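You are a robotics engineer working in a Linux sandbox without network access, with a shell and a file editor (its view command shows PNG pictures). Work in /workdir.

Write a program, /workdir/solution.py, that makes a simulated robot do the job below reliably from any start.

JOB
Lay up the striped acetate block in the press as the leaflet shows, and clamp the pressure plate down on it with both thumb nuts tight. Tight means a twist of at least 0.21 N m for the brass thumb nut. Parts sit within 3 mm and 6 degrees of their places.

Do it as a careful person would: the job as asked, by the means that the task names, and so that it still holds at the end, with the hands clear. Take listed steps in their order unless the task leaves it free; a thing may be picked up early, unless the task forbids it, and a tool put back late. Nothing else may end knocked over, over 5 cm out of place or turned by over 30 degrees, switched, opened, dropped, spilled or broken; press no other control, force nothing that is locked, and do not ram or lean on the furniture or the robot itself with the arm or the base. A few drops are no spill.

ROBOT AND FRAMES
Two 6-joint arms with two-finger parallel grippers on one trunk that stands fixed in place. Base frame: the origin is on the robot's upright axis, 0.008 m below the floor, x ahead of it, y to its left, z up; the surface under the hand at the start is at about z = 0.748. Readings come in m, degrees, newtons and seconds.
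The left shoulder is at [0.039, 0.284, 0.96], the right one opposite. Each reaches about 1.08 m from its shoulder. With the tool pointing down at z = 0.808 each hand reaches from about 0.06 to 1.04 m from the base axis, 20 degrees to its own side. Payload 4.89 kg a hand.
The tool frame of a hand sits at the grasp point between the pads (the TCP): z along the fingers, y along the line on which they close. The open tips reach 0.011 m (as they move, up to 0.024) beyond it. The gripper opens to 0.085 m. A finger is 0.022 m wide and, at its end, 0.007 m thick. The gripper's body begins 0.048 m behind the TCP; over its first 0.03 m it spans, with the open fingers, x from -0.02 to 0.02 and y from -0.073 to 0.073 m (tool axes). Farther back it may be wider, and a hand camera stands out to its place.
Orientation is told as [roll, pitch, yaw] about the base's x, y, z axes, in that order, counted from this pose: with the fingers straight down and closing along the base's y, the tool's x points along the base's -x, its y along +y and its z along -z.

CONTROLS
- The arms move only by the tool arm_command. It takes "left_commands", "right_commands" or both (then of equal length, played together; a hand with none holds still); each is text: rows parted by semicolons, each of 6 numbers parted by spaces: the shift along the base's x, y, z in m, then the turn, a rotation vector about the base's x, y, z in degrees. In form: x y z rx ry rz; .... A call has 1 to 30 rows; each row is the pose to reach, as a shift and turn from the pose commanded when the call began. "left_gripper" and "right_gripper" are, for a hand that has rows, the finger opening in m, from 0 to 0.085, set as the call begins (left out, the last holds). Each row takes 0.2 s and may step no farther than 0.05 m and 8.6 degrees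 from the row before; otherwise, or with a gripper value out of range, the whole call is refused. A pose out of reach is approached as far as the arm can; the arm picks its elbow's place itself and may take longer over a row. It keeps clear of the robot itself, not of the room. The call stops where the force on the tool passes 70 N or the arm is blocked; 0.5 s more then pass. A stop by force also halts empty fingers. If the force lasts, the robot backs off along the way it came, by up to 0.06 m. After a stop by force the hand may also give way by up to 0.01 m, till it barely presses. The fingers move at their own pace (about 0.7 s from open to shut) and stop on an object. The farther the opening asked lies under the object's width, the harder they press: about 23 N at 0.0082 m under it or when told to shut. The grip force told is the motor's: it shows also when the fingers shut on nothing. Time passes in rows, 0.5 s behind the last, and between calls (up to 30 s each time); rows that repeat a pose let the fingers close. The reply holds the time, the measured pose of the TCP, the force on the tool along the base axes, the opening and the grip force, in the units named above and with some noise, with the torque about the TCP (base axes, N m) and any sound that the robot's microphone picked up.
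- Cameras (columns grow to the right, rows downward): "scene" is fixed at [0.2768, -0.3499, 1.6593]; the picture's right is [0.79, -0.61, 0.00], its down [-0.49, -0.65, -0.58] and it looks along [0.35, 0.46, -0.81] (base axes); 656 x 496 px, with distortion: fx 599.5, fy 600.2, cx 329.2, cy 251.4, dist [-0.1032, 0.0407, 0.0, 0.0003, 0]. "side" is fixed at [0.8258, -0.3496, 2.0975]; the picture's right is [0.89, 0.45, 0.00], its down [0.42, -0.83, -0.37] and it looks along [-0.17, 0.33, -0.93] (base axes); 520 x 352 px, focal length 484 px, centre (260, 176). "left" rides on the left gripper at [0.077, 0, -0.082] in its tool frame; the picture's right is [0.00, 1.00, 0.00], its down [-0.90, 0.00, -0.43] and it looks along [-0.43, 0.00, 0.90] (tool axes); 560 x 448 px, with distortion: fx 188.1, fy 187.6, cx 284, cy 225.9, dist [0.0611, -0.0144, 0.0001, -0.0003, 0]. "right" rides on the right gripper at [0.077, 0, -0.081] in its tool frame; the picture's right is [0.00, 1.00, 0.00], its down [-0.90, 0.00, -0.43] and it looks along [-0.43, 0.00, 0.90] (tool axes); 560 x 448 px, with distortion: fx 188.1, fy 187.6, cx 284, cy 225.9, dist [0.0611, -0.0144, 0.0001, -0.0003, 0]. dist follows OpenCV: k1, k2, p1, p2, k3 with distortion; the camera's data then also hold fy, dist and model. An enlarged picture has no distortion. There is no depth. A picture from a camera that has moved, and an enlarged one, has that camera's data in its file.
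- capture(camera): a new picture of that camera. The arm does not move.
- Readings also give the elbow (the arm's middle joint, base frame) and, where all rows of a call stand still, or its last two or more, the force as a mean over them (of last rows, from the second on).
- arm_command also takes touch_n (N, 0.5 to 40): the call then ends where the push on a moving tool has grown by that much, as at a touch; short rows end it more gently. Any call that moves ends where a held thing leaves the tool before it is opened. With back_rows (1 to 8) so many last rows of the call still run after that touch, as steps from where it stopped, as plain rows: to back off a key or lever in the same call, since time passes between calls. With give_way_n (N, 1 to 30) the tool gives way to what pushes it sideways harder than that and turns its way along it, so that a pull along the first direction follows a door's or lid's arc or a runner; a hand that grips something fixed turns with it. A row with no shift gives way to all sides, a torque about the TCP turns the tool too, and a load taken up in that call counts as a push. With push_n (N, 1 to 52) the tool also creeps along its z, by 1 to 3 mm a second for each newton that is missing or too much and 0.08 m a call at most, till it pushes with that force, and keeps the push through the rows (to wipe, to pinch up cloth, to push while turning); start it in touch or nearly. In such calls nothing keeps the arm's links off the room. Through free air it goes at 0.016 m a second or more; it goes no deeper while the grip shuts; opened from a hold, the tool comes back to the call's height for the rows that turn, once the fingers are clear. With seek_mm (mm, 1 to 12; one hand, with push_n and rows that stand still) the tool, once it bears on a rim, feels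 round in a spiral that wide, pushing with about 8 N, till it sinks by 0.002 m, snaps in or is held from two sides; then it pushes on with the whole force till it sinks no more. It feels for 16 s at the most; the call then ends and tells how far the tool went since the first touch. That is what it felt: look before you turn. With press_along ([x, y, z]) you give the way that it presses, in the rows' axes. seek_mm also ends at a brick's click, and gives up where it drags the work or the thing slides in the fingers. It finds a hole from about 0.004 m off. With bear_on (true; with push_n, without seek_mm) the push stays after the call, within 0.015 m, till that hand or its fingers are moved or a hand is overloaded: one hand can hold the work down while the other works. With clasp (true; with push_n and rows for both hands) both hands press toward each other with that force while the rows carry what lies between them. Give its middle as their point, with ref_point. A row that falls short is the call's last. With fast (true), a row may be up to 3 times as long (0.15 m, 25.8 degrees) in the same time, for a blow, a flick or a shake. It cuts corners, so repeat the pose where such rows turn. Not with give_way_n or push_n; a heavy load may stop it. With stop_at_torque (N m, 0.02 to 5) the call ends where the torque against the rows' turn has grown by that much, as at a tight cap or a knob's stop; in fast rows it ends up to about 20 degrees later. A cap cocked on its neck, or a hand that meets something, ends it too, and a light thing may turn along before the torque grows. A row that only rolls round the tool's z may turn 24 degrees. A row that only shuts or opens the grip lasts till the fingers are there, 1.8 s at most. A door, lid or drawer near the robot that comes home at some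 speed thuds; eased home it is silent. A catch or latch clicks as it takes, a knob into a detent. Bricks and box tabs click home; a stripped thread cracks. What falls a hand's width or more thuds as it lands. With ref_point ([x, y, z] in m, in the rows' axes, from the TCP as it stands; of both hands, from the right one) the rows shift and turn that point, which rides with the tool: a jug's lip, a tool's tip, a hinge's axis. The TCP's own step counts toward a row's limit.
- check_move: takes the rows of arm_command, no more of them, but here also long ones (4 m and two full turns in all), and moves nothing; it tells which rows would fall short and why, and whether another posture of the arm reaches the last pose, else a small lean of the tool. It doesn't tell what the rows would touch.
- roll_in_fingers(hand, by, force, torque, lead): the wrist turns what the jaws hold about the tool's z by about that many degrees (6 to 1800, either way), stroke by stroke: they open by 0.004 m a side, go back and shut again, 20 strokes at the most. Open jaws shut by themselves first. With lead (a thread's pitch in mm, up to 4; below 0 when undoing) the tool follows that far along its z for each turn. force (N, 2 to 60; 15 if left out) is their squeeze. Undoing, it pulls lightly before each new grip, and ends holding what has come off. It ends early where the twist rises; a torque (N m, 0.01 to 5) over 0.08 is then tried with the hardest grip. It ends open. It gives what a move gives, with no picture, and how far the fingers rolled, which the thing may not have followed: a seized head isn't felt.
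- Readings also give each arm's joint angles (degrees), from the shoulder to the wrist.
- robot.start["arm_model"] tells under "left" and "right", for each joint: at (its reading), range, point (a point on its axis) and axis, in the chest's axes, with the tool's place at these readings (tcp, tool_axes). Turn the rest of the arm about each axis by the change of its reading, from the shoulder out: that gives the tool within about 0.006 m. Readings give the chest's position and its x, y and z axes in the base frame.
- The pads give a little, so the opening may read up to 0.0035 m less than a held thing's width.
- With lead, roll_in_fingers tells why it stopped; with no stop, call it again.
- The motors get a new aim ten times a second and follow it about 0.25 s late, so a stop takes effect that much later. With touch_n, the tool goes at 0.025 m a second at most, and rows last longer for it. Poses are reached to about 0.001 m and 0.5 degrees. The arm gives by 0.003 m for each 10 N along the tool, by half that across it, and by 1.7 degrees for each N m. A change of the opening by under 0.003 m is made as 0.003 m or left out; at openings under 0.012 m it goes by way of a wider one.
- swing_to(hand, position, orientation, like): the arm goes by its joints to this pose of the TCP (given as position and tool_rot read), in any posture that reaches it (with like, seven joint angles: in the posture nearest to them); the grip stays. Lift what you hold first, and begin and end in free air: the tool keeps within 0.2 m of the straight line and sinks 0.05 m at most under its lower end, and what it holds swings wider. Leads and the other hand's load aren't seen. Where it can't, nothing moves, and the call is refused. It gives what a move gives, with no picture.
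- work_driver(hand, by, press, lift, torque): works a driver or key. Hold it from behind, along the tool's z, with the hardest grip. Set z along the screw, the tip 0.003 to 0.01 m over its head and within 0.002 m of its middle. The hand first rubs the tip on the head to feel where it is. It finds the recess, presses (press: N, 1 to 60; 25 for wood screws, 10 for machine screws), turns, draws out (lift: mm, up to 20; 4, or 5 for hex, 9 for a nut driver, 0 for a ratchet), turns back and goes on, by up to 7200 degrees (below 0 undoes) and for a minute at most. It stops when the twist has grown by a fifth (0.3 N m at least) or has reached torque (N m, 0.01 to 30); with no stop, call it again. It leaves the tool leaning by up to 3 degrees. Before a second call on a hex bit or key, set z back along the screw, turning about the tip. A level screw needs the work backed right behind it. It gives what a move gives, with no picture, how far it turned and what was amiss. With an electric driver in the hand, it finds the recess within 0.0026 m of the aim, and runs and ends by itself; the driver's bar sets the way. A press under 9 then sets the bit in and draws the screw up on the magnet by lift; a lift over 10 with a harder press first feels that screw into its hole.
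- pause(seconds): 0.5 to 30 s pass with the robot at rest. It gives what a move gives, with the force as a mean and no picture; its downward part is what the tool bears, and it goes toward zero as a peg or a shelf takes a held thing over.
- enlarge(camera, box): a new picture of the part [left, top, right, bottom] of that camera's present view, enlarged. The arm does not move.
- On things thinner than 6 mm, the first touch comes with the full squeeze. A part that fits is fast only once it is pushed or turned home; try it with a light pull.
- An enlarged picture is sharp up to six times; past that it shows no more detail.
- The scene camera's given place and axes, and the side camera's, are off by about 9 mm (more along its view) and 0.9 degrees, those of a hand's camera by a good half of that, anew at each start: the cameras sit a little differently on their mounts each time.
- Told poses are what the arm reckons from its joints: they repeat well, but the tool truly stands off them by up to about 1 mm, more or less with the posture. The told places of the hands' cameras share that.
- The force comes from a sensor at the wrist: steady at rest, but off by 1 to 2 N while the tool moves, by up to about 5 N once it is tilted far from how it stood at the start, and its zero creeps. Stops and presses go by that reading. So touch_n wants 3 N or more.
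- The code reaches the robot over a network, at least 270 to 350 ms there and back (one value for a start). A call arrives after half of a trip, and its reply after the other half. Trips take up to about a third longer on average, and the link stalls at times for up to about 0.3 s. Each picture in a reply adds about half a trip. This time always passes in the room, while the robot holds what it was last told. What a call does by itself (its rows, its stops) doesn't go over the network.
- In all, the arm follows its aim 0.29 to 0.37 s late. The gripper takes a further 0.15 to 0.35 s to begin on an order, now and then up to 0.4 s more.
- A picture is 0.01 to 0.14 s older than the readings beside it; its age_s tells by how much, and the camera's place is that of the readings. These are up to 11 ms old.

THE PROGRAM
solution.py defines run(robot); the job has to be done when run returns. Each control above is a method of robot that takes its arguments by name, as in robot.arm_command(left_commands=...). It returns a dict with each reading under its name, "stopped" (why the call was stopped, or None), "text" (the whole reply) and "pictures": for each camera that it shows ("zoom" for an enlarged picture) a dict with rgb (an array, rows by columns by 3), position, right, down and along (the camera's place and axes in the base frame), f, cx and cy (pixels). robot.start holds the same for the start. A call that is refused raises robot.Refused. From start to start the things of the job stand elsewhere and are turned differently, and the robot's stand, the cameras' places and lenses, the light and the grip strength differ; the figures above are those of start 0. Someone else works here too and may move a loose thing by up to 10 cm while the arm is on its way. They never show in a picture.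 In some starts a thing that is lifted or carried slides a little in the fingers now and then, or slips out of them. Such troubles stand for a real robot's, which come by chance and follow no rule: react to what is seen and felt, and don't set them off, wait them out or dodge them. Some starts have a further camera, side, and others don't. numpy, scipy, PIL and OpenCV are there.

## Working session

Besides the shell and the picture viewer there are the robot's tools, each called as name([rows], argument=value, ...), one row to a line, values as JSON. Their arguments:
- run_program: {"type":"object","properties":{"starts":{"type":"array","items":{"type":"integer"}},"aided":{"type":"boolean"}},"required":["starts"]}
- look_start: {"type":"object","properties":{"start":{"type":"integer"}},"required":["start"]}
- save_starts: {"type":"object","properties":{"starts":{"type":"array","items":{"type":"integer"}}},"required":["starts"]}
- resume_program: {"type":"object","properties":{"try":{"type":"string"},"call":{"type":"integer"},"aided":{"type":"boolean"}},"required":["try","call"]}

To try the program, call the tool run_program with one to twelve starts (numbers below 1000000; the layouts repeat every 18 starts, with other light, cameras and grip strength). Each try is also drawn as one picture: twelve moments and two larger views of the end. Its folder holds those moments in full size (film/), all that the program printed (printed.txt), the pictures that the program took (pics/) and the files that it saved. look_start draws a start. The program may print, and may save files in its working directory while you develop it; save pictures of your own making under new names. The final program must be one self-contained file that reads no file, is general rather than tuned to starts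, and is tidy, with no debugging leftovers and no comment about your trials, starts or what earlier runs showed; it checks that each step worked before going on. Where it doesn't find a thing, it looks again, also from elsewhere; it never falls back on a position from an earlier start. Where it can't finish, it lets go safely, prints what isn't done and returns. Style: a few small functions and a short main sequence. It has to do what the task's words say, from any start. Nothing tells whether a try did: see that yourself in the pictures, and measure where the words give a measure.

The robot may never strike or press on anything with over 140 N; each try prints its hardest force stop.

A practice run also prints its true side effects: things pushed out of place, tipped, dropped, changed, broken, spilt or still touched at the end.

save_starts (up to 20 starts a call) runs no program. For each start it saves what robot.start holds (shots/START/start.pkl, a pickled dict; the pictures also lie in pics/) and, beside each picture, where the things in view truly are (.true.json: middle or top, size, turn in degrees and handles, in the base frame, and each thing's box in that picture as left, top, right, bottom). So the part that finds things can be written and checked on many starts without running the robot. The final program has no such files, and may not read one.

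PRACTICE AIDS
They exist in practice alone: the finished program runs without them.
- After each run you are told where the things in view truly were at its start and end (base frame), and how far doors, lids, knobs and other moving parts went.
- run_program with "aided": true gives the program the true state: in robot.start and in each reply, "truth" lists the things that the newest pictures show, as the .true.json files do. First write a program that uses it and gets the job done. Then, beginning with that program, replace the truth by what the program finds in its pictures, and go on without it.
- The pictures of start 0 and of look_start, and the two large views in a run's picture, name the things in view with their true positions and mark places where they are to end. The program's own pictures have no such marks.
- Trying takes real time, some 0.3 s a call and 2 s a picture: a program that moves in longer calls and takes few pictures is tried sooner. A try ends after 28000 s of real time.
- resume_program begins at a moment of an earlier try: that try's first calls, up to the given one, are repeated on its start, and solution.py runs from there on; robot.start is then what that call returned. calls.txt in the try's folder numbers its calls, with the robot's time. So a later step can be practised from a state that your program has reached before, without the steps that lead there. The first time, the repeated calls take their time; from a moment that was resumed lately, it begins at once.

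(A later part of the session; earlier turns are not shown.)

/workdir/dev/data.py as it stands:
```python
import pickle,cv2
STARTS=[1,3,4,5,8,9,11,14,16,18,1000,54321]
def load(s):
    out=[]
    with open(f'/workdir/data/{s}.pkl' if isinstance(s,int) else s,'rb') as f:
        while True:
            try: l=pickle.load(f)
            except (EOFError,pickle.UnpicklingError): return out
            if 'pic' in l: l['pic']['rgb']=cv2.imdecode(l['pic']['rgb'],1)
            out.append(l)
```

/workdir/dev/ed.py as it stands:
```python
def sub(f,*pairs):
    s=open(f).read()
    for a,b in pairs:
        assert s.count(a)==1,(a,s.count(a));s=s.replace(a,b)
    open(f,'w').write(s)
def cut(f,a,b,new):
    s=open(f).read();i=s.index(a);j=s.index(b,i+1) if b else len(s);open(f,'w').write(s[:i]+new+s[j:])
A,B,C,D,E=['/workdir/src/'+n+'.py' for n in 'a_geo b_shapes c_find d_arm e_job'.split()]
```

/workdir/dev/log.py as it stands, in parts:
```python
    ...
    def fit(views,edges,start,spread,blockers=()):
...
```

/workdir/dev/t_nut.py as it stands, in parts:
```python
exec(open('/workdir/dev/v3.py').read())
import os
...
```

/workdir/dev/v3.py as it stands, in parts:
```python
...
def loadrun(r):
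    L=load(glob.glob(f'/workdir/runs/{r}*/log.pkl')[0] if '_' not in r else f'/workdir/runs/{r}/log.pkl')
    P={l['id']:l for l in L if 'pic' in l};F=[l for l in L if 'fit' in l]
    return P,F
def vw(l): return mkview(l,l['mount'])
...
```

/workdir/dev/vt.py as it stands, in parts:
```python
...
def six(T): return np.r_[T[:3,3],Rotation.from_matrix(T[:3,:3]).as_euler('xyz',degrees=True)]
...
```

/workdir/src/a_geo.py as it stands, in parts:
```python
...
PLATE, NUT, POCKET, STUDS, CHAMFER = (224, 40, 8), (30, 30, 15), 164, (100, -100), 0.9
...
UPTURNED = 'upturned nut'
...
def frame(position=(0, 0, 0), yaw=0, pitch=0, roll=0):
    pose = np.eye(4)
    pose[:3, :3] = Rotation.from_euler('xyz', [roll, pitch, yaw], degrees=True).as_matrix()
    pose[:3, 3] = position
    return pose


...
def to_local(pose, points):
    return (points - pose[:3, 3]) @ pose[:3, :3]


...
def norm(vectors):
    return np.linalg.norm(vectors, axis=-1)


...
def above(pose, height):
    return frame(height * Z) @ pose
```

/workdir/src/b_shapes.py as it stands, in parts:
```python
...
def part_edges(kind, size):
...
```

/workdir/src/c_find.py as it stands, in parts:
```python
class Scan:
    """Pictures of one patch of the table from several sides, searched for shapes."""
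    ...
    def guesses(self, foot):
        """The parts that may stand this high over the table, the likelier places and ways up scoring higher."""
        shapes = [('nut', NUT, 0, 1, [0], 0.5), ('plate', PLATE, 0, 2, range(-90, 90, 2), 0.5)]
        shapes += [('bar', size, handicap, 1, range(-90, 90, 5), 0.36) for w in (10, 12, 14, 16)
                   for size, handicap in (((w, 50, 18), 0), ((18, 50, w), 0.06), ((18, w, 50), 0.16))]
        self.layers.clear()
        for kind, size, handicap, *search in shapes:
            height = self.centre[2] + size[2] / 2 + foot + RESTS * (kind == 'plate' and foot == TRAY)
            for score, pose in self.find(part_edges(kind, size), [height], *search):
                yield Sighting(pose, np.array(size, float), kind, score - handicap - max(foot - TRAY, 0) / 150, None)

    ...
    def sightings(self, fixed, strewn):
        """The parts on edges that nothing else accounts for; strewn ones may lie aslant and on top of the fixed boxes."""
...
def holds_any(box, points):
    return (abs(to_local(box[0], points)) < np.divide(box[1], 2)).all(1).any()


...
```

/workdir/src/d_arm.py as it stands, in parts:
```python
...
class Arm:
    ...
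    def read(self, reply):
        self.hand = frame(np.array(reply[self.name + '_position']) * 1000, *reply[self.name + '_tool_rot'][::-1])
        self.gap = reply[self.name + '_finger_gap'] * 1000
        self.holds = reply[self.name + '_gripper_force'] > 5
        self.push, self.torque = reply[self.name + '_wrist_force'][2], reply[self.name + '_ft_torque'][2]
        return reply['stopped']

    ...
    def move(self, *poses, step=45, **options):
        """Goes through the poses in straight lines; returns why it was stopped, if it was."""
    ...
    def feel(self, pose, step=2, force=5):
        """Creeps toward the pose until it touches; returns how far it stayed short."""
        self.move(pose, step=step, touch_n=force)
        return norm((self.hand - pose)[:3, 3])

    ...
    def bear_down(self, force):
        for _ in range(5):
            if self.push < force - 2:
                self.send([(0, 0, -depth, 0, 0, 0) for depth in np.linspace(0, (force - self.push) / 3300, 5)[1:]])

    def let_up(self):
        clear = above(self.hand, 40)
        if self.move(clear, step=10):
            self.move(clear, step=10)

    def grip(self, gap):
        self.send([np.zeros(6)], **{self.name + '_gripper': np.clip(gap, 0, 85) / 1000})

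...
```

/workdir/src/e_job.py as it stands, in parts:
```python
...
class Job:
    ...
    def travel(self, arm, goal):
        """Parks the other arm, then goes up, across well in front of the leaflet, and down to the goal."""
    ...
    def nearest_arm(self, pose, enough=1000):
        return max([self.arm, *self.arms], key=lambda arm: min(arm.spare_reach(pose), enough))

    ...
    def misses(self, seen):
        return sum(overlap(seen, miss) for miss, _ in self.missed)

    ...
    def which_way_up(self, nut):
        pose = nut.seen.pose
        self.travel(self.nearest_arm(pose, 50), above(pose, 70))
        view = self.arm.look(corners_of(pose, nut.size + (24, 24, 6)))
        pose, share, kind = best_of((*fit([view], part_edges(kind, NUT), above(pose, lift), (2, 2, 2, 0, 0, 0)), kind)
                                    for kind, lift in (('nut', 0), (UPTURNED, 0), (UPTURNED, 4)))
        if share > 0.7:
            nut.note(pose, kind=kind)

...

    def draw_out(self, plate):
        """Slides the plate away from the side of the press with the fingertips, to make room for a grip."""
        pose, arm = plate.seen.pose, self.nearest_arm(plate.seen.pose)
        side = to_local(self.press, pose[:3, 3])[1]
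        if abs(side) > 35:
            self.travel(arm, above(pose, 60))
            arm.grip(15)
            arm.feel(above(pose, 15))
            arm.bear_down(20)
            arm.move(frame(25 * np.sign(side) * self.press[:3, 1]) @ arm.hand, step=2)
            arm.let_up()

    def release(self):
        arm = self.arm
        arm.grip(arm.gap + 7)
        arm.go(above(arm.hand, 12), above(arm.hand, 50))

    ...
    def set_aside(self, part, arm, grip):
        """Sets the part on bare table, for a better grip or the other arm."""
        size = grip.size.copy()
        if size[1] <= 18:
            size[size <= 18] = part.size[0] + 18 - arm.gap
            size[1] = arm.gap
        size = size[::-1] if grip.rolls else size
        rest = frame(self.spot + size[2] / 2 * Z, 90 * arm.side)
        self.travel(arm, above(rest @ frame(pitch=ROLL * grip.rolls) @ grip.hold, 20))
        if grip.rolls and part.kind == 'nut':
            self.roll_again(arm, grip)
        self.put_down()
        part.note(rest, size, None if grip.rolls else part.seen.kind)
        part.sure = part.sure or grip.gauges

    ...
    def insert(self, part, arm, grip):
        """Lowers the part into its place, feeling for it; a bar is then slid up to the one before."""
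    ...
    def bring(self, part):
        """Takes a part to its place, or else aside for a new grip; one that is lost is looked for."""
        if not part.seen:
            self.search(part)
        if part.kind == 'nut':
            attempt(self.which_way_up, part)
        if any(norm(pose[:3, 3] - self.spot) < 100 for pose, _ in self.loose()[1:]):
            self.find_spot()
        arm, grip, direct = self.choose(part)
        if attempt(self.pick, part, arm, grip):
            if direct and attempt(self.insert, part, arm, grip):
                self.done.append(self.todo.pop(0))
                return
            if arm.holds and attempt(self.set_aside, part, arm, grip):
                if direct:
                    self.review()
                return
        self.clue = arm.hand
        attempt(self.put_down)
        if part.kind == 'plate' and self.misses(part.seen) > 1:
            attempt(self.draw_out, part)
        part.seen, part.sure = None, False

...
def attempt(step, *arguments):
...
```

```bash
cd /workdir && cp -r src src_bak_032 && cat > /tmp/e.py <<'EOF'
import sys; sys.path.insert(0,'/workdir/dev')
from ed import *
sub(C,("""        shapes = [('nut', NUT, 0, 1, [0], 0.5), ('plate', PLATE, 0, 2, range(-90, 90, 2), 0.5)]
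""","""        shapes = [('nut', NUT, 0, 1, [0], 0.5), (UPTURNED, NUT, 0.1, 1, [0], 0.5),
                  ('plate', PLATE, 0, 2, range(-90, 90, 2), 0.5)]
"""))
sub(E,("for kind, lift in (('nut', 0), (UPTURNED, 0), (UPTURNED, 4)))","for kind, lift in (('nut', 0), ('nut', -4), (UPTURNED, 0), (UPTURNED, 4)))"),
("        size = size[::-1] if grip.rolls else size\n","        size = size[::-1] if grip.rolls and part.kind == 'bar' else size\n"),
("""        if part.kind == 'plate' and self.misses(part.seen) > 1:
            attempt(self.draw_out, part)
""",""),
("""            attempt(self.which_way_up, part)
""","""            attempt(self.which_way_up, part)
        if part.kind == 'plate' and holds_any((self.press, (260, 160, 30)), part.seen.pose[None, :3, 3]):
            attempt(self.draw_out, part)
            return
"""))
cut(E,"    def draw_out(","    def release(",'''    def draw_out(self, plate):
        """Slides the plate away from the side of the press with the fingertips, to make room for a grip."""
        pose, arm = plate.seen.pose, self.nearest_arm(plate.seen.pose)
        self.clue, plate.seen = pose, None
        self.travel(arm, above(pose, 60))
        arm.grip(15)
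        arm.feel(above(pose, 15))
        arm.bear_down(20)
        arm.move(frame(35 * np.sign(to_local(self.press, pose[:3, 3])[1]) * self.press[:3, 1]) @ arm.hand, step=2)
        arm.let_up()

''')
EOF
python /tmp/e.py; cat dev/t_first.py dev/v3.py dev/t_nut.py dev/show.py; sed -n 1,100p runs/032_start11/out.txt | grep -v "^bring\|^search" | cut -c1-140 | sed -n 1,70p
```

```text
exec(open('/workdir/dev/v3.py').read())
from multiprocessing import Pool
import re,resource
def one(r):
    P,F=loadrun(r);L=open(f'runs/{r}/out.txt').read()
    n=int(re.search(r'survey #(\d+)',L)[1]);m=int(re.search(r'bring #(\d+)',L)[1])
    V=[vw(p) for p in P.values() if p['n']>n][:6];s=pickle.load(open(f'runs/{r}/state{m}.pkl','rb'))
    job=Job.__new__(Job);vars(job).update(s['st']);job.done,job.todo,job.missed=[],parts_list(),[]
    it=iter((V[:3],V[3:]));job.scan=lambda c,r:Scan(next(it),np.r_[c[:2],job.table])
    job.survey([job.press[:3,3]+(15,260*k,0) for k in(1,-1)],strewn=False)
    return r[4:]+' '+' '.join('-' if not p.seen else f"{p.seen.score*100:.0f}"+'L'*int(p.seen.size[2]!=p.size[2])+'!'*all(norm(x[0][:3,3]-p.seen.pose[:3,3])>4 for q,x in zip(job.todo,s['seen']) if x and q.name==p.name) for p in job.todo)+f' {resource.getrusage(0).ru_maxrss>>10}MB'
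with Pool(2) as P: print('\n'.join(P.map(one,[f[5:-8] for f in sorted(glob.glob('runs/02[04]_*/log.pkl')+glob.glob('runs/017_start4*/log.pkl'))])))
exec(open('/workdir/dev/vt.py').read())
import time
def loadrun(r):
    L=load(glob.glob(f'/workdir/runs/{r}*/log.pkl')[0] if '_' not in r else f'/workdir/runs/{r}/log.pkl')
    P={l['id']:l for l in L if 'pic' in l};F=[l for l in L if 'fit' in l]
    return P,F
def vw(l): return mkview(l,l['mount'])
def show(r,ids,cols=3,w=600,out='v/a.png'):
    P,F=loadrun(r);ims=[]
    for i in ids:
        im=draw(vw(P[i]),[(f['edges'],f['pose'],f['blockers']) for f in F if i in f['ids']],2)
        cv2.putText(im,str(i),(10,40),0,1.2,(0,0,255),2);ims.append(im)
    mont(out,ims,cols,w)
exec(open('/workdir/dev/v3.py').read())
import os
if not os.path.exists('data3/nuts.dat'):
    out=[]
    for r in sorted(glob.glob('runs/02[0349]_*/log.pkl')+glob.glob('runs/017_*/log.pkl')):
        P,F=loadrun(r[5:-8])
        out+=[(r[5:-8],P[f['ids'][0]],f) for f in F if f['fit']=='inspect' and len(f['edges'])==80 and f['spread'][0]>1 and f['q']>.5 and not f['spread'][3]]
    pickle.dump(out,open('data3/nuts.dat','wb'))
for r,p,f in pickle.load(open('data3/nuts.dat','rb')):
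    v=vw(p);disc=part_edges('nut',NUT)[:64];o=[]
    for h in (7.5,11.5,12.5):
        e=np.concatenate([disc,ring_edges(4.5,h*Z)]);o.append(fit([v],e,f['pose'],(1.6,1.6,1.6,0,0,0))[1])
    print(r[:3]+r[9:],*[round(100*x) for x in o],end=' | ')
exec(open('/workdir/dev/v3.py').read())
ids=[int(a) for a in sys.argv[2:]];show(sys.argv[1],ids,*((3,600) if len(ids)<=6 else (4,450)))
find_press #8 t=12
   fit find_press pic2 q=0.97 [ 1.6  0.4 -1.8  0.   0.   0.2] aceta [0.3 0.9 0.6] 0
find_spot #18 t=29
survey #27 t=44 [array([669.3, 423.6, 744.6]), array([669.3, -96.4, 744.6])]
   bla[ 665. -165.  744.]b cre[710. 424. 744.]b bro[631. 353. 743.]b ora[777. 297. 738.]b tea[704. -10. 744.]b red[627. 486. 744.]b yel[694.
   fit <genexpr> pic14 q=0.90 [ 1.6 -0.2  0.1  0.  -0.   0. ] brass [ 0.9 -0.1  0.4] 0
   fit <genexpr> pic14 q=0.46 [ 1.6 -0.2 -0.1 -0.  -0.  -0. ] brass [ 0.9 -0.1  0.3] 0
   fit <genexpr> pic14 q=0.66 [ 1.9 -0.2 -0.2  0.  -0.  -0. ] brass [ 1.2 -0.1  4.2] 0
WAY nut
pick #50 t=94 thumb nut right turn0 lean-20 open42.0
   fit inspect pic15 q=0.67 [ 0.8  0.1  3.6 -0.  -0.  -0. ] brass [1.7 0.  4. ] 0
   #57 r {'gripper': 0.018} [817.8 -56.8 766.6  -0.1 -20.3   0. ] F [0.0, 0.3, -0.1] T 0.03 gap 29.9 42.5 
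set_aside #57 t=105 thumb nut right turn0 lean-20 open42.0
roll_again #58 t=111 right turn0 lean-20 open42.0
   #59 r {'touch_n': 5} [439.8  51.8 757.3   0.8  60.5 -89.3] F [0.8, -0.6, -0.5] T 0.04 gap 29.6 43.1 stopped in row 13 (right hand): the f
   short 5.7
   #62 r {'gripper': 0.018} [440.1  77.3 765.6   0.2 -19.7 -89.8] F [0.0, -0.1, 1.0] T 0.02 gap 29.6 42.1 
   #64 r {'touch_n': 5} [439.9  52.4 752.5  -0.1  60.2 -89.7] F [0.8, -0.5, -0.4] T 0.04 gap 29.6 42.8 stopped in row 10 (right hand): the f
   short 21.9
   fit <genexpr> pic16 q=0.49 [-4.  -0.9 -2.5 -0.  -0.  -0. ] brass [-4.  -0.9  2.1] 170
   fit <genexpr> pic16 q=0.64 [-2.9 -0.3 -4.8  0.  -0.  -0. ] brass [-2.9 -0.3 -0.2] 170
   fit <genexpr> pic16 q=0.40 [-4.6 -1.3 -5.2 -0.   0.   0. ] brass [-4.6 -1.3  3.3] 170
WAY nut
pick #69 t=137 thumb nut left turn90 lean-20 open42.0
   fit inspect pic17 q=0.58 [-1.3 -3.1 -5.5 -0.  -0.   0. ] brass [-1.3 -3.1 -0.9] 170
Mishap: the thumb nut is not where it should be.
survey #76 t=154 [array([432.4,  70.6, 815.8])]
   thu[437.  71. 737.]n thu[ 831. -138.  739.]n bla[ 665. -165.  744.]b cre[710. 424. 744.]b bro[631. 353. 743.]b ora[777. 297. 738.]b tea[7
survey #86 t=168 [array([437.1,  71.4, 736.8])] 85
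   thu- thu[ 831. -138.  739.]n bla[ 665. -165.  744.]b cre[710. 424. 744.]b bro[631. 353. 743.]b ora[777. 297. 738.]b tea[704. -10. 744.]b 
survey #95 t=199 [array([654.3, 163.6, 744.6])]
   thu- thu[ 831. -138.  739.]n bla[ 665. -165.  744.]b cre[710. 424. 744.]b bro[631. 353. 743.]b ora[777. 297. 738.]b tea[704. -10. 744.]b 
survey #104 t=216 [array([669.3, 423.6, 744.6])]
   thu- thu[ 831. -138.  739.]n bla[ 665. -165.  744.]b cre[710. 424. 744.]b bro[631. 353. 743.]b ora[777. 297. 738.]b tea[704. -10. 744.]b 
survey #113 t=252 [array([669.3, -96.4, 744.6])]
   thu- thu[ 831. -138.  739.]n bla[ 665. -165.  744.]b cre[710. 424. 744.]b bro[631. 353. 743.]b ora[777. 297. 738.]b tea[704. -10. 744.]b 
survey #124 t=294 [array([434.3, 163.6, 744.6])]
   thu[437.  72. 736.]n thu[ 831. -138.  739.]n bla[ 665. -165.  744.]b cre[710. 424. 744.]b bro[631. 353. 743.]b ora[777. 297. 738.]b tea[7
survey #134 t=331 [array([437.2,  71.8, 736.4])] 85
   thu- thu[ 831. -138.  739.]n bla[ 665. -165.  744.]b cre[710. 424. 744.]b bro[631. 353. 743.]b ora[777. 297. 738.]b tea[704. -10. 744.]b 
survey #143 t=362 [array([449.3, 423.6, 744.6])]
Mishap: the left arm did not arrive (out of reach).
   thu- thu[ 831. -138.  739.]n bla[ 665. -165.  744.]b cre[710. 424. 744.]b bro[631. 353. 743.]b ora[777. 297. 738.]b tea[704. -10. 744.]b 
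survey #152 t=381 [array([449.3, -96.4, 744.6])]
   thu[438.  71. 737.]n thu[ 831. -138.  739.]n bla[ 665. -165.  744.]b cre[710. 424. 744.]b bro[631. 353. 743.]b ora[777. 297. 738.]b tea[7
survey #162 t=416 [array([438.4,  70.7, 737.4])] 85
   thu- thu[ 831. -138.  739.]n bla[ 665. -165.  744.]b cre[710. 424. 744.]b bro[631. 353. 743.]b ora[777. 297. 738.]b tea[704. -10. 744.]b 
Mishap: the thumb nut is not to be seen.
survey #172 t=451 [array([432.4,  70.6, 815.8])]
   thu[437.  71. 737.]n thu[ 831. -138.  739.]n bla[ 665. -165.  744.]b cre[710. 424. 744.]b bro[631. 353. 743.]b ora[777. 297. 738.]b tea[7
survey #181 t=468 [array([437.2,  71.2, 736.5])] 85
   thu- thu[ 831. -138.  739.]n bla[ 665. -165.  744.]b cre[710. 424. 744.]b bro[631. 353. 743.]b ora[777. 297. 738.]b tea[704. -10. 744.]b 
survey #190 t=499 [array([654.3, 163.6, 744.6])]
   thu- thu[ 831. -138.  739.]n bla[ 665. -165.  744.]b cre[710. 424. 744.]b bro[631. 353. 743.]b ora[777. 297. 738.]b tea[704. -10. 744.]b 
survey #199 t=517 [array([669.3, 423.6, 744.6])]
   thu- thu[ 831. -138.  739.]n bla[ 665. -165.  744.]b cre[710. 424. 744.]b bro[631. 353. 743.]b ora[777. 297. 738.]b tea[704. -10. 744.]b 
survey #208 t=552 [array([669.3, -96.4, 744.6])]
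   thu- thu[ 831. -138.  739.]n bla[ 665. -165.  744.]b cre[710. 424. 744.]b bro[631. 353. 743.]b ora[777. 297. 738.]b tea[704. -10. 744.]b 
survey #218 t=591 [array([434.3, 163.6, 744.6])]
   thu[437.  72. 736.]n thu[ 831. -138.  739.]n bla[ 665. -165.  744.]b cre[710. 424. 744.]b bro[631. 353. 743.]b ora[777. 297. 738.]b tea[7
survey #228 t=629 [array([437.3,  72.2, 736.3])] 85
   thu- thu[ 831. -138.  739.]n bla[ 665. -165.  744.]b cre[710. 424. 744.]b bro[631. 353. 743.]b ora[777. 297. 738.]b tea[704. -10. 744.]b 
survey #237 t=660 [array([449.3, 423.6, 744.6])]
Mishap: the left arm did not arrive (out of reach).
   thu- thu[ 831. -138.  739.]n bla[ 665. -165.  744.]b cre[710. 424. 744.]b bro[631. 353. 743.]b ora[777. 297. 738.]b tea[704. -10. 744.]b 
survey #246 t=679 [array([449.3, -96.4, 744.6])]
   thu[438.  70. 738.]n thu[ 831. -138.  739.]n bla[ 665. -165.  744.]b cre[710. 424. 744.]b bro[631. 353. 743.]b ora[777. 297. 738.]b tea[7
survey #256 t=714 [array([438.2,  70.5, 737.7])] 85
   thu- thu[ 831. -138.  739.]n bla[ 665. -165.  744.]b cre[710. 424. 744.]b bro[631. 353. 743.]b ora[777. 297. 738.]b tea[704. -10. 744.]b 
Mishap: the thumb nut is not to be seen.
```

```bash
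cd /workdir && python dev/show.py 032_start11 14 16 17 21 22 23 && cat dev/vt.py | head -30
```

```text
import sys,glob
sys.path.insert(0,'/workdir/dev')
from data import *;from mont import mont
for f in sorted(glob.glob('/workdir/src/[a-z]_*.py')): exec(compile(open(f).read(),f,'exec'))
np.set_printoptions(precision=2,suppress=True,linewidth=200)
def handpose(l): p=l['pose'];return frame(p[:3]*1000,p[5],p[4],p[3])
def mkview(l,mount=np.eye(4),block=True): return View(l['pic'],mount,hand_boxes(handpose(l),l['gap']*1000) if block else [])
def draw(view,items,k=2,img=None):
    im=cv2.resize(view.rgb[...,::-1].astype(np.uint8),None,fx=k,fy=k,interpolation=cv2.INTER_CUBIC) if img is None else img
    for it in items:
        edges,pose=it[:2];bl=it[2] if len(it)>2 else ()
        p=outline(view,edges,pose,bl)[0]
        for u in (view.project(p)+.5)*k-.5: cv2.circle(im,tuple(int(round(v*16)) for v in u),16 if k>1 else 8,(255,0,255),-1,cv2.LINE_AA,4)
        if len(it)>3 and len(p): cv2.putText(im,it[3],tuple(int(v) for v in view.project(pose[:3,3])*k+[12,0]),0,.45,(255,0,0),1,cv2.LINE_AA)
    return im
def six(T): return np.r_[T[:3,3],Rotation.from_matrix(T[:3,:3]).as_euler('xyz',degrees=True)]
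def load1(s):
    D=load(s);C={D[k]['hand']:np.linalg.inv(handpose(D[k]))@mkview(D[k]).camera for k in(1,4)}
    for l in D: l['pose']=six(mkview(l).camera@np.linalg.inv(C[l['hand']]))/[1e3,1e3,1e3,1,1,1]
    return D
def calib(l):
    v=mkview(l,block=False);e=pad_edges(l['gap']*1000)
    T=np.linalg.inv(v.camera)@handpose(l);e=e@T[:3,:3].T;e[:,0]+=T[:3,3]
    pose,q=fit([v],e,v.camera,[5,5,6,.35,.35,.35]);return np.linalg.inv(pose)@v.camera,q
def tpose(t): return frame(np.array(t['centre'])*1000,t['yaw'])
def rel(a,b):
    r=six(np.linalg.inv(a)@b);r[5]=wrap(r[5]);return r
```

View /workdir/v/a.png

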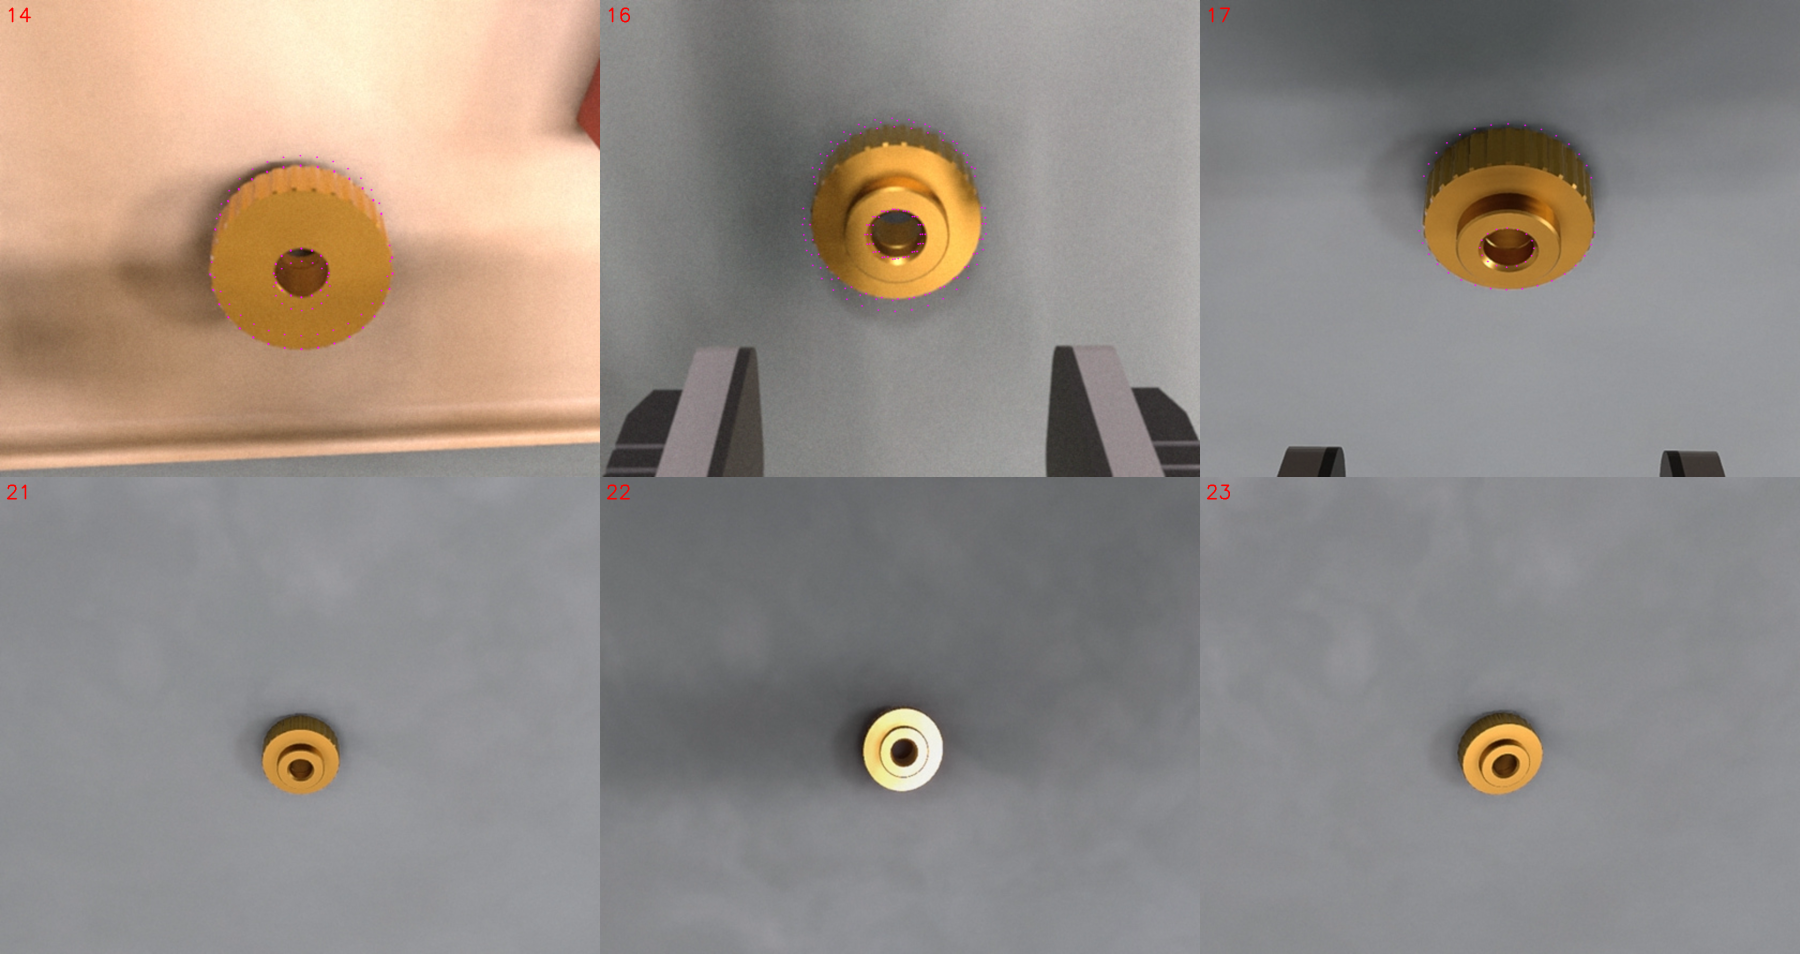

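```bash
cd /workdir && cat > /tmp/t.py <<'EOF'
exec(open('/workdir/dev/v3.py').read())
P,F=loadrun('032_start11')
table=744.6-14
for ids,c,half in (((21,22,23),(437.1,71.4),8*(85//8+4)),((18,19,20),(432.4,70.6),240)):
    S=Scan([vw(P[i]) for i in ids],np.r_[c,table],half)
    G=sorted((g for foot in range(0,40,5) for g in S.guesses(foot)),key=lambda g:-g.score)
    for g in G[:6]: 
        p,q=fit(S.views,part_edges(g.kind,g.size),g.pose,(1,1,2,5,5,2))
        print(g.kind,g.pose[:3,3],round(g.score,2),six(p),round(q,2))
    print([(s.kind,s.pose[:3,3],s.score) for s in S.sightings([],True)])
print([t for t in P[22]['truth'] if 'nut' in t['name']])
for i in (14,16,17):
    v=vw(P[i]);t=min((t for t in P[i]['truth'] if 'nut' in t['name']),key=lambda t:norm(np.array(t['centre'])*1000-v.eye));c=np.array(t['centre'])*1000
    print(i,c,[(k[0],l,round(fit([v],part_edges(k,NUT),frame(c+l*Z),(2,2,2,0,0,0))[1],2)) for k,l in (('nut',0),('nut',-4),(UPTURNED,0),(UPTURNED,4))])
EOF
python /tmp/t.py
```

```text
nut [435.1  70.4 738.1] 0.64 [437.31  71.14 736.24  -3.38   8.82   0.  ] 0.51
upturned nut [438.1  71.4 738.1] 0.63 [438.84  71.73 736.84   0.68  -0.5   -0.  ] 0.74
upturned nut [434.1  70.4 743.1] 0.5 [437.83  71.49 738.64  -1.46   1.1   -0.  ] 0.6
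[('upturned nut', array([438.84,  71.73, 736.84]), np.float64(0.688283728228675))]
upturned nut [438.4  71.6 738.1] 0.66 [439.04  71.97 736.15  -0.49   1.24   0.  ] 0.9
nut [435.4  70.6 738.1] 0.64 [437.1   71.38 736.86  -3.24  10.49   0.  ] 0.62
nut [432.4  68.6 743.1] 0.51 [433.7   69.64 742.73  -3.8    8.87   0.  ] 0.45
nut [437.4  70.6 743.1] 0.5 [437.87  71.3  738.89  -1.33   0.55   0.  ] 0.51
upturned nut [435.4  70.6 743.1] 0.5 [437.66  71.54 738.61  -0.54   2.94  -0.  ] 0.88
bar [627.4 -45.4 739.6] 0.44 [627.07 -45.86 740.09  -0.65   2.45  14.73] 0.79
[('upturned nut', array([439.04,  71.97, 736.15]), np.float64(0.7796031634012859)), ('bar', array([627.07, -45.86, 740.09]), np.float64(0.6181724059699786))]
[{'name': 'brass thumb nut', 'centre': [0.44, 0.07, 0.741], 'size': [0.03, 0.03, 0.015], 'yaw': -172.0, 'tilt': 170, 'foot_top_z': [0.73, 0.751]}]
14 [824. -57. 743.] [('n', 0, np.float64(0.9)), ('n', -4, np.float64(0.94)), ('u', 0, np.float64(0.46)), ('u', 4, np.float64(0.68))]
16 [440.  70. 741.] [('n', 0, np.float64(0.54)), ('n', -4, np.float64(0.75)), ('u', 0, np.float64(0.88)), ('u', 4, np.float64(0.62))]
17 [440.  70. 741.] [('n', 0, np.float64(0.58)), ('n', -4, np.float64(0.69)), ('u', 0, np.float64(0.85)), ('u', 4, np.float64(0.71))]
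```

```bash
cd /workdir && time python dev/t_first.py; cat src/*.py dev/log.py > solution.py; python -m pyflakes src/*.py 2>/dev/null | head -3; python -c "import ast;ast.parse(open('solution.py').read())"
```

```text
start40 100 100 100 100 100 100 100 100 100 100 100 100 100 100 100 100 494MB
start45 100 100 100 100 100 100 100 100 100 100 100 100 100 100 100 100 494MB
start0 100 100 100 100 100 100 100 100 100 100 100 100 100 100 100 100 480MB
start12 100 100 100 100 100 100 100 100 100 100 100 100 100 100 100 100 506MB
start13 100 100 100 100 100 100 100 100 100 100 100 100 100 100 100 100 519MB
start15 100 100 100 100 100 100 100 100 100 100 100 100 100 100 100 100 529MB
start2 100 100 100 100 100 100 100 100 100 100 100 100 100 100 100 100 519MB
start37 100 100 100 100 100 100 100 100 100 100 100 100 100 100 100 100 536MB
start5 100 100 100 100 100 100 100 100 100 100 100 100 100 100 100 100 529MB
start9 100 100 100 100 100 100 100 100 100 100 100 100 100 100 100 100 542MB
start10 100 100 100 100 100 100 100 100 100 100 100 100 100 100 100 100 745MB
start15 100 100 100 100 100 100 100 100 100 100 100 100 100 100 100 100 745MB
start3 100 100 100 100 100 100 100 100 100 100 100 100 100 100 100 100 542MB
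start6 100 100 100 100 100 100 100 100 100 100 100 100 100 100 100 100 1088MB
start7 100 100 100 100 100 100 100 100 100 100 100 100 100 100 100 100 1431MB
start8 100 100 100 100 100 100 100 100 100 100 100 100 100 100 100 100 1431MB
real	1m57.148s
user	3m40.847s
sys	0m10.160s
```

run_program(starts=[109,112,119,122,124,125], aided=true)

```text
start 109: the program ran to its end; ended at 1695 s after 771 calls; force stops 0; side effects: none; picture: runs/033_start109/film.png
truly, at the start (base frame, m): acetate press middle [0.798, 0.087, 0.769], turned -153.0 degrees; black acetate bar middle [0.738, -0.221, 0.756], turned -90.0 degrees; cream acetate bar middle [0.742, 0.375, 0.756], turned 3.0 degrees; brown acetate bar middle [0.818, -0.218, 0.756], turned -86.0 degrees; orange acetate bar middle [0.796, 0.417, 0.756], turned -93.0 degrees; teal acetate bar middle [0.716, 0.464, 0.756], turned -91.0 degrees; red acetate bar middle [0.725, -0.063, 0.756], turned 46.0 degrees; yellow acetate bar middle [0.714, 0.28, 0.756], turned -93.0 degrees; red acetate bar middle [0.716, 0.418, 0.756], turned -91.0 degrees; teal acetate bar middle [0.806, -0.057, 0.756], turned -115.0 degrees; orange acetate bar middle [0.795, 0.29, 0.756], turned 162.0 degrees; brown acetate bar middle [0.715, 0.326, 0.756], turned -91.0 degrees; cream acetate bar middle [0.736, -0.161, 0.756], turned -86.0 degrees; black acetate bar middle [0.833, -0.12, 0.756], turned -153.0 degrees; pressure plate middle [0.88, 0.37, 0.761], turned -91.0 degrees; brass thumb nut middle [0.9, -0.115, 0.754], turned -88.0 degrees
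truly, at the end (base frame, m): acetate press middle [0.798, 0.086, 0.769], turned -153.0 degrees; black acetate bar middle [0.732, 0.054, 0.764], turned -153.0 degrees; cream acetate bar middle [0.744, 0.059, 0.765], turned 26.0 degrees; brown acetate bar middle [0.754, 0.064, 0.765], turned 27.0 degrees; orange acetate bar middle [0.832, 0.104, 0.765], turned -153.0 degrees; teal acetate bar middle [0.776, 0.076, 0.765], turned -153.0 degrees; red acetate bar middle [0.786, 0.081, 0.765], turned 27.0 degrees; yellow acetate bar middle [0.799, 0.087, 0.765], turned -153.0 degrees; red acetate bar middle [0.812, 0.093, 0.765], turned 27.0 degrees; teal acetate bar middle [0.822, 0.098, 0.765], turned -153.0 degrees; orange acetate bar middle [0.766, 0.071, 0.765], turned -153.0 degrees; brown acetate bar middle [0.844, 0.11, 0.765], turned -153.0 degrees; cream acetate bar middle [0.854, 0.115, 0.765], turned 27.0 degrees; black acetate bar middle [0.865, 0.12, 0.765], turned -153.0 degrees; pressure plate middle [0.798, 0.087, 0.777], turned -153.0 degrees; brass thumb nut middle [0.709, 0.042, 0.789], turned -39.0 degrees

start 112: the program ran to its end; ended at 1141 s after 578 calls; force stops 0; side effects: none; picture: runs/033_start112/film.png
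truly, at the start (base frame, m): acetate press middle [0.782, -0.033, 0.776], turned -20.0 degrees; black acetate bar middle [0.729, -0.378, 0.763], turned -97.0 degrees; cream acetate bar middle [0.787, 0.219, 0.763], turned -97.0 degrees; brown acetate bar middle [0.808, -0.385, 0.763], turned -93.0 degrees; orange acetate bar middle [0.872, 0.254, 0.763], turned -99.0 degrees; teal acetate bar middle [0.799, 0.31, 0.763], turned -97.0 degrees; red acetate bar middle [0.78, -0.322, 0.763], turned 124.0 degrees; yellow acetate bar middle [0.79, 0.164, 0.763], turned 126.0 degrees; red acetate bar middle [0.793, 0.265, 0.763], turned -97.0 degrees; teal acetate bar middle [0.844, -0.162, 0.758], turned 117.0 degrees; orange acetate bar middle [0.859, 0.095, 0.763], turned 80.0 degrees; brown acetate bar middle [0.858, 0.212, 0.763], turned -83.0 degrees; cream acetate bar middle [0.802, -0.238, 0.763], turned -159.0 degrees; black acetate bar middle [0.855, -0.334, 0.763], turned -18.0 degrees; pressure plate middle [0.951, 0.198, 0.768], turned -97.0 degrees; brass thumb nut middle [0.902, -0.293, 0.761], turned -95.0 degrees
truly, at the end (base frame, m): acetate press middle [0.782, -0.033, 0.776], turned -20.0 degrees; black acetate bar middle [0.853, -0.058, 0.772], turned 160.0 degrees; cream acetate bar middle [0.842, -0.054, 0.772], turned 160.0 degrees; brown acetate bar middle [0.83, -0.05, 0.772], turned 160.0 degrees; orange acetate bar middle [0.818, -0.046, 0.772], turned 160.0 degrees; teal acetate bar middle [0.759, -0.024, 0.772], turned 160.0 degrees; red acetate bar middle [0.77, -0.029, 0.772], turned 160.0 degrees; yellow acetate bar middle [0.783, -0.033, 0.772], turned 160.0 degrees; red acetate bar middle [0.796, -0.038, 0.772], turned 160.0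 degrees; teal acetate bar middle [0.807, -0.042, 0.772], turned 160.0 degrees; orange acetate bar middle [0.748, -0.02, 0.772], turned -20.0 degrees; brown acetate bar middle [0.736, -0.016, 0.772], turned -20.0 degrees; cream acetate bar middle [0.725, -0.012, 0.772], turned 159.0 degrees; black acetate bar middle [0.713, -0.007, 0.772], turned -20.0 degrees; pressure plate middle [0.783, -0.033, 0.785], turned 160.0 degrees; brass thumb nut middle [0.688, 0.001, 0.796], turned 144.0 degrees

start 119: the program ran to its end; ended at 1332 s after 641 calls; force stops 0; side effects: none; picture: runs/033_start119/film.png
truly, at the start (base frame, m): acetate press middle [0.655, 0.163, 0.757], turned -114.0 degrees; black acetate bar middle [0.664, -0.165, 0.744], turned -89.0 degrees; cream acetate bar middle [0.711, 0.424, 0.744], turned 49.0 degrees; brown acetate bar middle [0.744, -0.161, 0.744], turned -85.0 degrees; orange acetate bar middle [0.708, 0.489, 0.744], turned -90.0 degrees; teal acetate bar middle [0.626, 0.532, 0.744], turned -88.0 degrees; red acetate bar middle [0.78, 0.001, 0.744], turned 76.0 degrees; yellow acetate bar middle [0.695, 0.348, 0.744], turned -106.0 degrees; red acetate bar middle [0.628, 0.486, 0.744], turned -88.0 degrees; teal acetate bar middle [0.704, -0.01, 0.744], turned 150.0 degrees; orange acetate bar middle [0.778, 0.296, 0.739], turned 45.0 degrees; brown acetate bar middle [0.632, 0.352, 0.744], turned -137.0 degrees; cream acetate bar middle [0.662, -0.105, 0.744], turned -85.0 degrees; black acetate bar middle [0.626, -0.046, 0.744], turned 17.0 degrees; pressure plate middle [0.794, 0.446, 0.749], turned -88.0 degrees; brass thumb nut middle [0.824, -0.057, 0.743], turned -87.0 degrees
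truly, at the end (base frame, m): acetate press middle [0.655, 0.163, 0.757], turned -114.0 degrees; black acetate bar middle [0.685, 0.232, 0.753], turned 66.0 degrees; cream acetate bar middle [0.68, 0.221, 0.753], turned 66.0 degrees; brown acetate bar middle [0.675, 0.21, 0.753], turned 66.0 degrees; orange acetate bar middle [0.67, 0.198, 0.753], turned -114.0 degrees; teal acetate bar middle [0.665, 0.188, 0.753], turned 66.0 degrees; red acetate bar middle [0.649, 0.152, 0.753], turned 66.0 degrees; yellow acetate bar middle [0.655, 0.164, 0.753], turned -114.0 degrees; red acetate bar middle [0.661, 0.177, 0.753], turned 66.0 degrees; teal acetate bar middle [0.645, 0.141, 0.753], turned 66.0 degrees; orange acetate bar middle [0.641, 0.13, 0.753], turned 67.0 degrees; brown acetate bar middle [0.636, 0.118, 0.753], turned -113.0 degrees; cream acetate bar middle [0.631, 0.107, 0.753], turned 66.0 degrees; black acetate bar middle [0.626, 0.095, 0.753], turned 67.0 degrees; pressure plate middle [0.655, 0.164, 0.766], turned 67.0 degrees; brass thumb nut middle [0.695, 0.255, 0.778], turned -111.0 degrees

start 122: the program ran to its end; ended at 980 s after 419 calls; force stops 0; side effects: none; picture: runs/033_start122/film.png
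truly, at the start (base frame, m): acetate press middle [0.682, 0.034, 0.762], turned 158.0 degrees; black acetate bar middle [0.59, -0.265, 0.749], turned -96.0 degrees; cream acetate bar middle [0.707, 0.245, 0.749], turned -42.0 degrees; brown acetate bar middle [0.67, -0.27, 0.749], turned -92.0 degrees; orange acetate bar middle [0.712, 0.374, 0.749], turned -96.0 degrees; teal acetate bar middle [0.635, 0.426, 0.749], turned -94.0 degrees; red acetate bar middle [0.727, -0.139, 0.749], turned -1.0 degrees; yellow acetate bar middle [0.745, 0.164, 0.744], turned 151.0 degrees; red acetate bar middle [0.632, 0.38, 0.749], turned -94.0 degrees; teal acetate bar middle [0.652, -0.191, 0.749], turned -82.0 degrees; orange acetate bar middle [0.716, 0.328, 0.749], turned 85.0 degrees; brown acetate bar middle [0.655, 0.246, 0.749], turned -2.0 degrees; cream acetate bar middle [0.605, -0.072, 0.744], turned 81.0 degrees; black acetate bar middle [0.601, -0.171, 0.749], turned 172.0 degrees; pressure plate middle [0.794, 0.323, 0.754], turned -94.0 degrees; brass thumb nut middle [0.761, -0.176, 0.748], turned -94.0 degrees
truly, at the end (base frame, m): acetate press middle [0.682, 0.034, 0.762], turned 158.0 degrees; black acetate bar middle [0.614, 0.061, 0.758], turned 158.0 degrees; cream acetate bar middle [0.625, 0.057, 0.758], turned -22.0 degrees; brown acetate bar middle [0.73, 0.016, 0.758], turned 158.0 degrees; orange acetate bar middle [0.649, 0.048, 0.758], turned 158.0 degrees; teal acetate bar middle [0.659, 0.043, 0.758], turned 158.0 degrees; red acetate bar middle [0.696, 0.028, 0.758], turned -22.0 degrees; yellow acetate bar middle [0.683, 0.034, 0.758], turned 158.0 degrees; red acetate bar middle [0.67, 0.039, 0.758], turned 158.0 degrees; teal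 acetate bar middle [0.707, 0.025, 0.758], turned -22.0 degrees; orange acetate bar middle [0.717, 0.02, 0.758], turned -22.0 degrees; brown acetate bar middle [0.636, 0.052, 0.758], turned -22.0 degrees; cream acetate bar middle [0.741, 0.011, 0.758], turned -22.0 degrees; black acetate bar middle [0.752, 0.006, 0.758], turned 158.0 degrees; pressure plate middle [0.619, -0.003, 0.746], turned 158.0 degrees; brass thumb nut middle [0.761, -0.176, 0.748], turned -94.0 degrees

start 124: the program ran to its end; ended at 1507 s after 673 calls; force stops 0; side effects: none; picture: runs/033_start124/film.png
truly, at the start (base frame, m): acetate press middle [0.699, 0.202, 0.776], turned -10.0 degrees; black acetate bar middle [0.619, -0.192, 0.763], turned -90.0 degrees; cream acetate bar middle [0.655, 0.323, 0.763], turned 176.0 degrees; brown acetate bar middle [0.699, -0.189, 0.763], turned -86.0 degrees; orange acetate bar middle [0.673, 0.462, 0.763], turned -90.0 degrees; teal acetate bar middle [0.591, 0.505, 0.763], turned -88.0 degrees; red acetate bar middle [0.718, 0.032, 0.758], turned -76.0 degrees; yellow acetate bar middle [0.66, 0.399, 0.763], turned -149.0 degrees; red acetate bar middle [0.593, 0.459, 0.763], turned -88.0 degrees; teal acetate bar middle [0.667, -0.082, 0.763], turned 21.0 degrees; orange acetate bar middle [0.593, 0.422, 0.763], turned -98.0 degrees; brown acetate bar middle [0.594, 0.381, 0.763], turned 83.0 degrees; cream acetate bar middle [0.617, -0.132, 0.763], turned -86.0 degrees; black acetate bar middle [0.57, 0.035, 0.758], turned 26.0 degrees; pressure plate middle [0.759, 0.419, 0.768], turned -88.0 degrees; brass thumb nut middle [0.78, -0.086, 0.761], turned -88.0 degrees
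truly, at the end (base frame, m): acetate press middle [0.699, 0.202, 0.776], turned -10.0 degrees; black acetate bar middle [0.773, 0.189, 0.772], turned -10.0 degrees; cream acetate bar middle [0.761, 0.191, 0.772], turned 170.0 degrees; brown acetate bar middle [0.749, 0.193, 0.772], turned -10.0 degrees; orange acetate bar middle [0.736, 0.196, 0.772], turned 170.0 degrees; teal acetate bar middle [0.725, 0.198, 0.772], turned -10.0 degrees; red acetate bar middle [0.686, 0.204, 0.772], turned -10.0 degrees; yellow acetate bar middle [0.7, 0.202, 0.772], turned 170.0 degrees; red acetate bar middle [0.713, 0.199, 0.772], turned -10.0 degrees; teal acetate bar middle [0.675, 0.206, 0.772], turned -10.0 degrees; orange acetate bar middle [0.663, 0.209, 0.772], turned 170.0 degrees; brown acetate bar middle [0.65, 0.211, 0.772], turned -10.0 degrees; cream acetate bar middle [0.639, 0.213, 0.772], turned -10.0 degrees; black acetate bar middle [0.626, 0.214, 0.772], turned -10.0 degrees; pressure plate middle [0.699, 0.202, 0.784], turned -10.0 degrees; brass thumb nut middle [0.797, 0.185, 0.796], turned -63.0 degrees

start 125: the program ran to its end; ended at 1329 s after 612 calls; force stops 0; side effects: none; picture: runs/033_start125/film.png
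truly, at the start (base frame, m): acetate press middle [0.759, 0.063, 0.758], turned 171.0 degrees; black acetate bar middle [0.723, -0.23, 0.745], turned -92.0 degrees; cream acetate bar middle [0.814, 0.312, 0.745], turned -103.0 degrees; brown acetate bar middle [0.803, -0.231, 0.745], turned -88.0 degrees; orange acetate bar middle [0.805, 0.417, 0.745], turned -94.0 degrees; teal acetate bar middle [0.727, 0.466, 0.745], turned -92.0 degrees; red acetate bar middle [0.723, -0.11, 0.745], turned -88.0 degrees; yellow acetate bar middle [0.72, 0.282, 0.745], turned -94.0 degrees; red acetate bar middle [0.725, 0.42, 0.745], turned -92.0 degrees; teal acetate bar middle [0.749, -0.067, 0.745], turned 105.0 degrees; orange acetate bar middle [0.809, 0.261, 0.745], turned 100.0 degrees; brown acetate bar middle [0.722, 0.328, 0.745], turned -92.0 degrees; cream acetate bar middle [0.723, -0.17, 0.745], turned -88.0 degrees; black acetate bar middle [0.856, -0.078, 0.745], turned 94.0 degrees; pressure plate middle [0.889, 0.368, 0.75], turned -92.0 degrees; brass thumb nut middle [0.888, -0.131, 0.744], turned -90.0 degrees
truly, at the end (base frame, m): acetate press middle [0.759, 0.063, 0.758], turned 171.0 degrees; black acetate bar middle [0.686, 0.074, 0.754], turned 171.0 degrees; cream acetate bar middle [0.698, 0.073, 0.754], turned 171.0 degrees; brown acetate bar middle [0.809, 0.055, 0.754], turned -9.0 degrees; orange acetate bar middle [0.796, 0.057, 0.754], turned 171.0 degrees; teal acetate bar middle [0.734, 0.067, 0.754], turned 171.0 degrees; red acetate bar middle [0.746, 0.065, 0.754], turned -9.0 degrees; yellow acetate bar middle [0.76, 0.063, 0.754], turned 171.0 degrees; red acetate bar middle [0.773, 0.061, 0.754], turned 171.0 degrees; teal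 acetate bar middle [0.785, 0.059, 0.754], turned 171.0 degrees; orange acetate bar middle [0.723, 0.068, 0.754], turned 171.0 degrees; brown acetate bar middle [0.71, 0.071, 0.754], turned 171.0 degrees; cream acetate bar middle [0.821, 0.053, 0.754], turned -9.0 degrees; black acetate bar middle [0.833, 0.051, 0.754], turned 171.0 degrees; pressure plate middle [0.758, 0.063, 0.767], turned 171.0 degrees; brass thumb nut middle [0.857, 0.047, 0.779], turned 140.0 degrees
```

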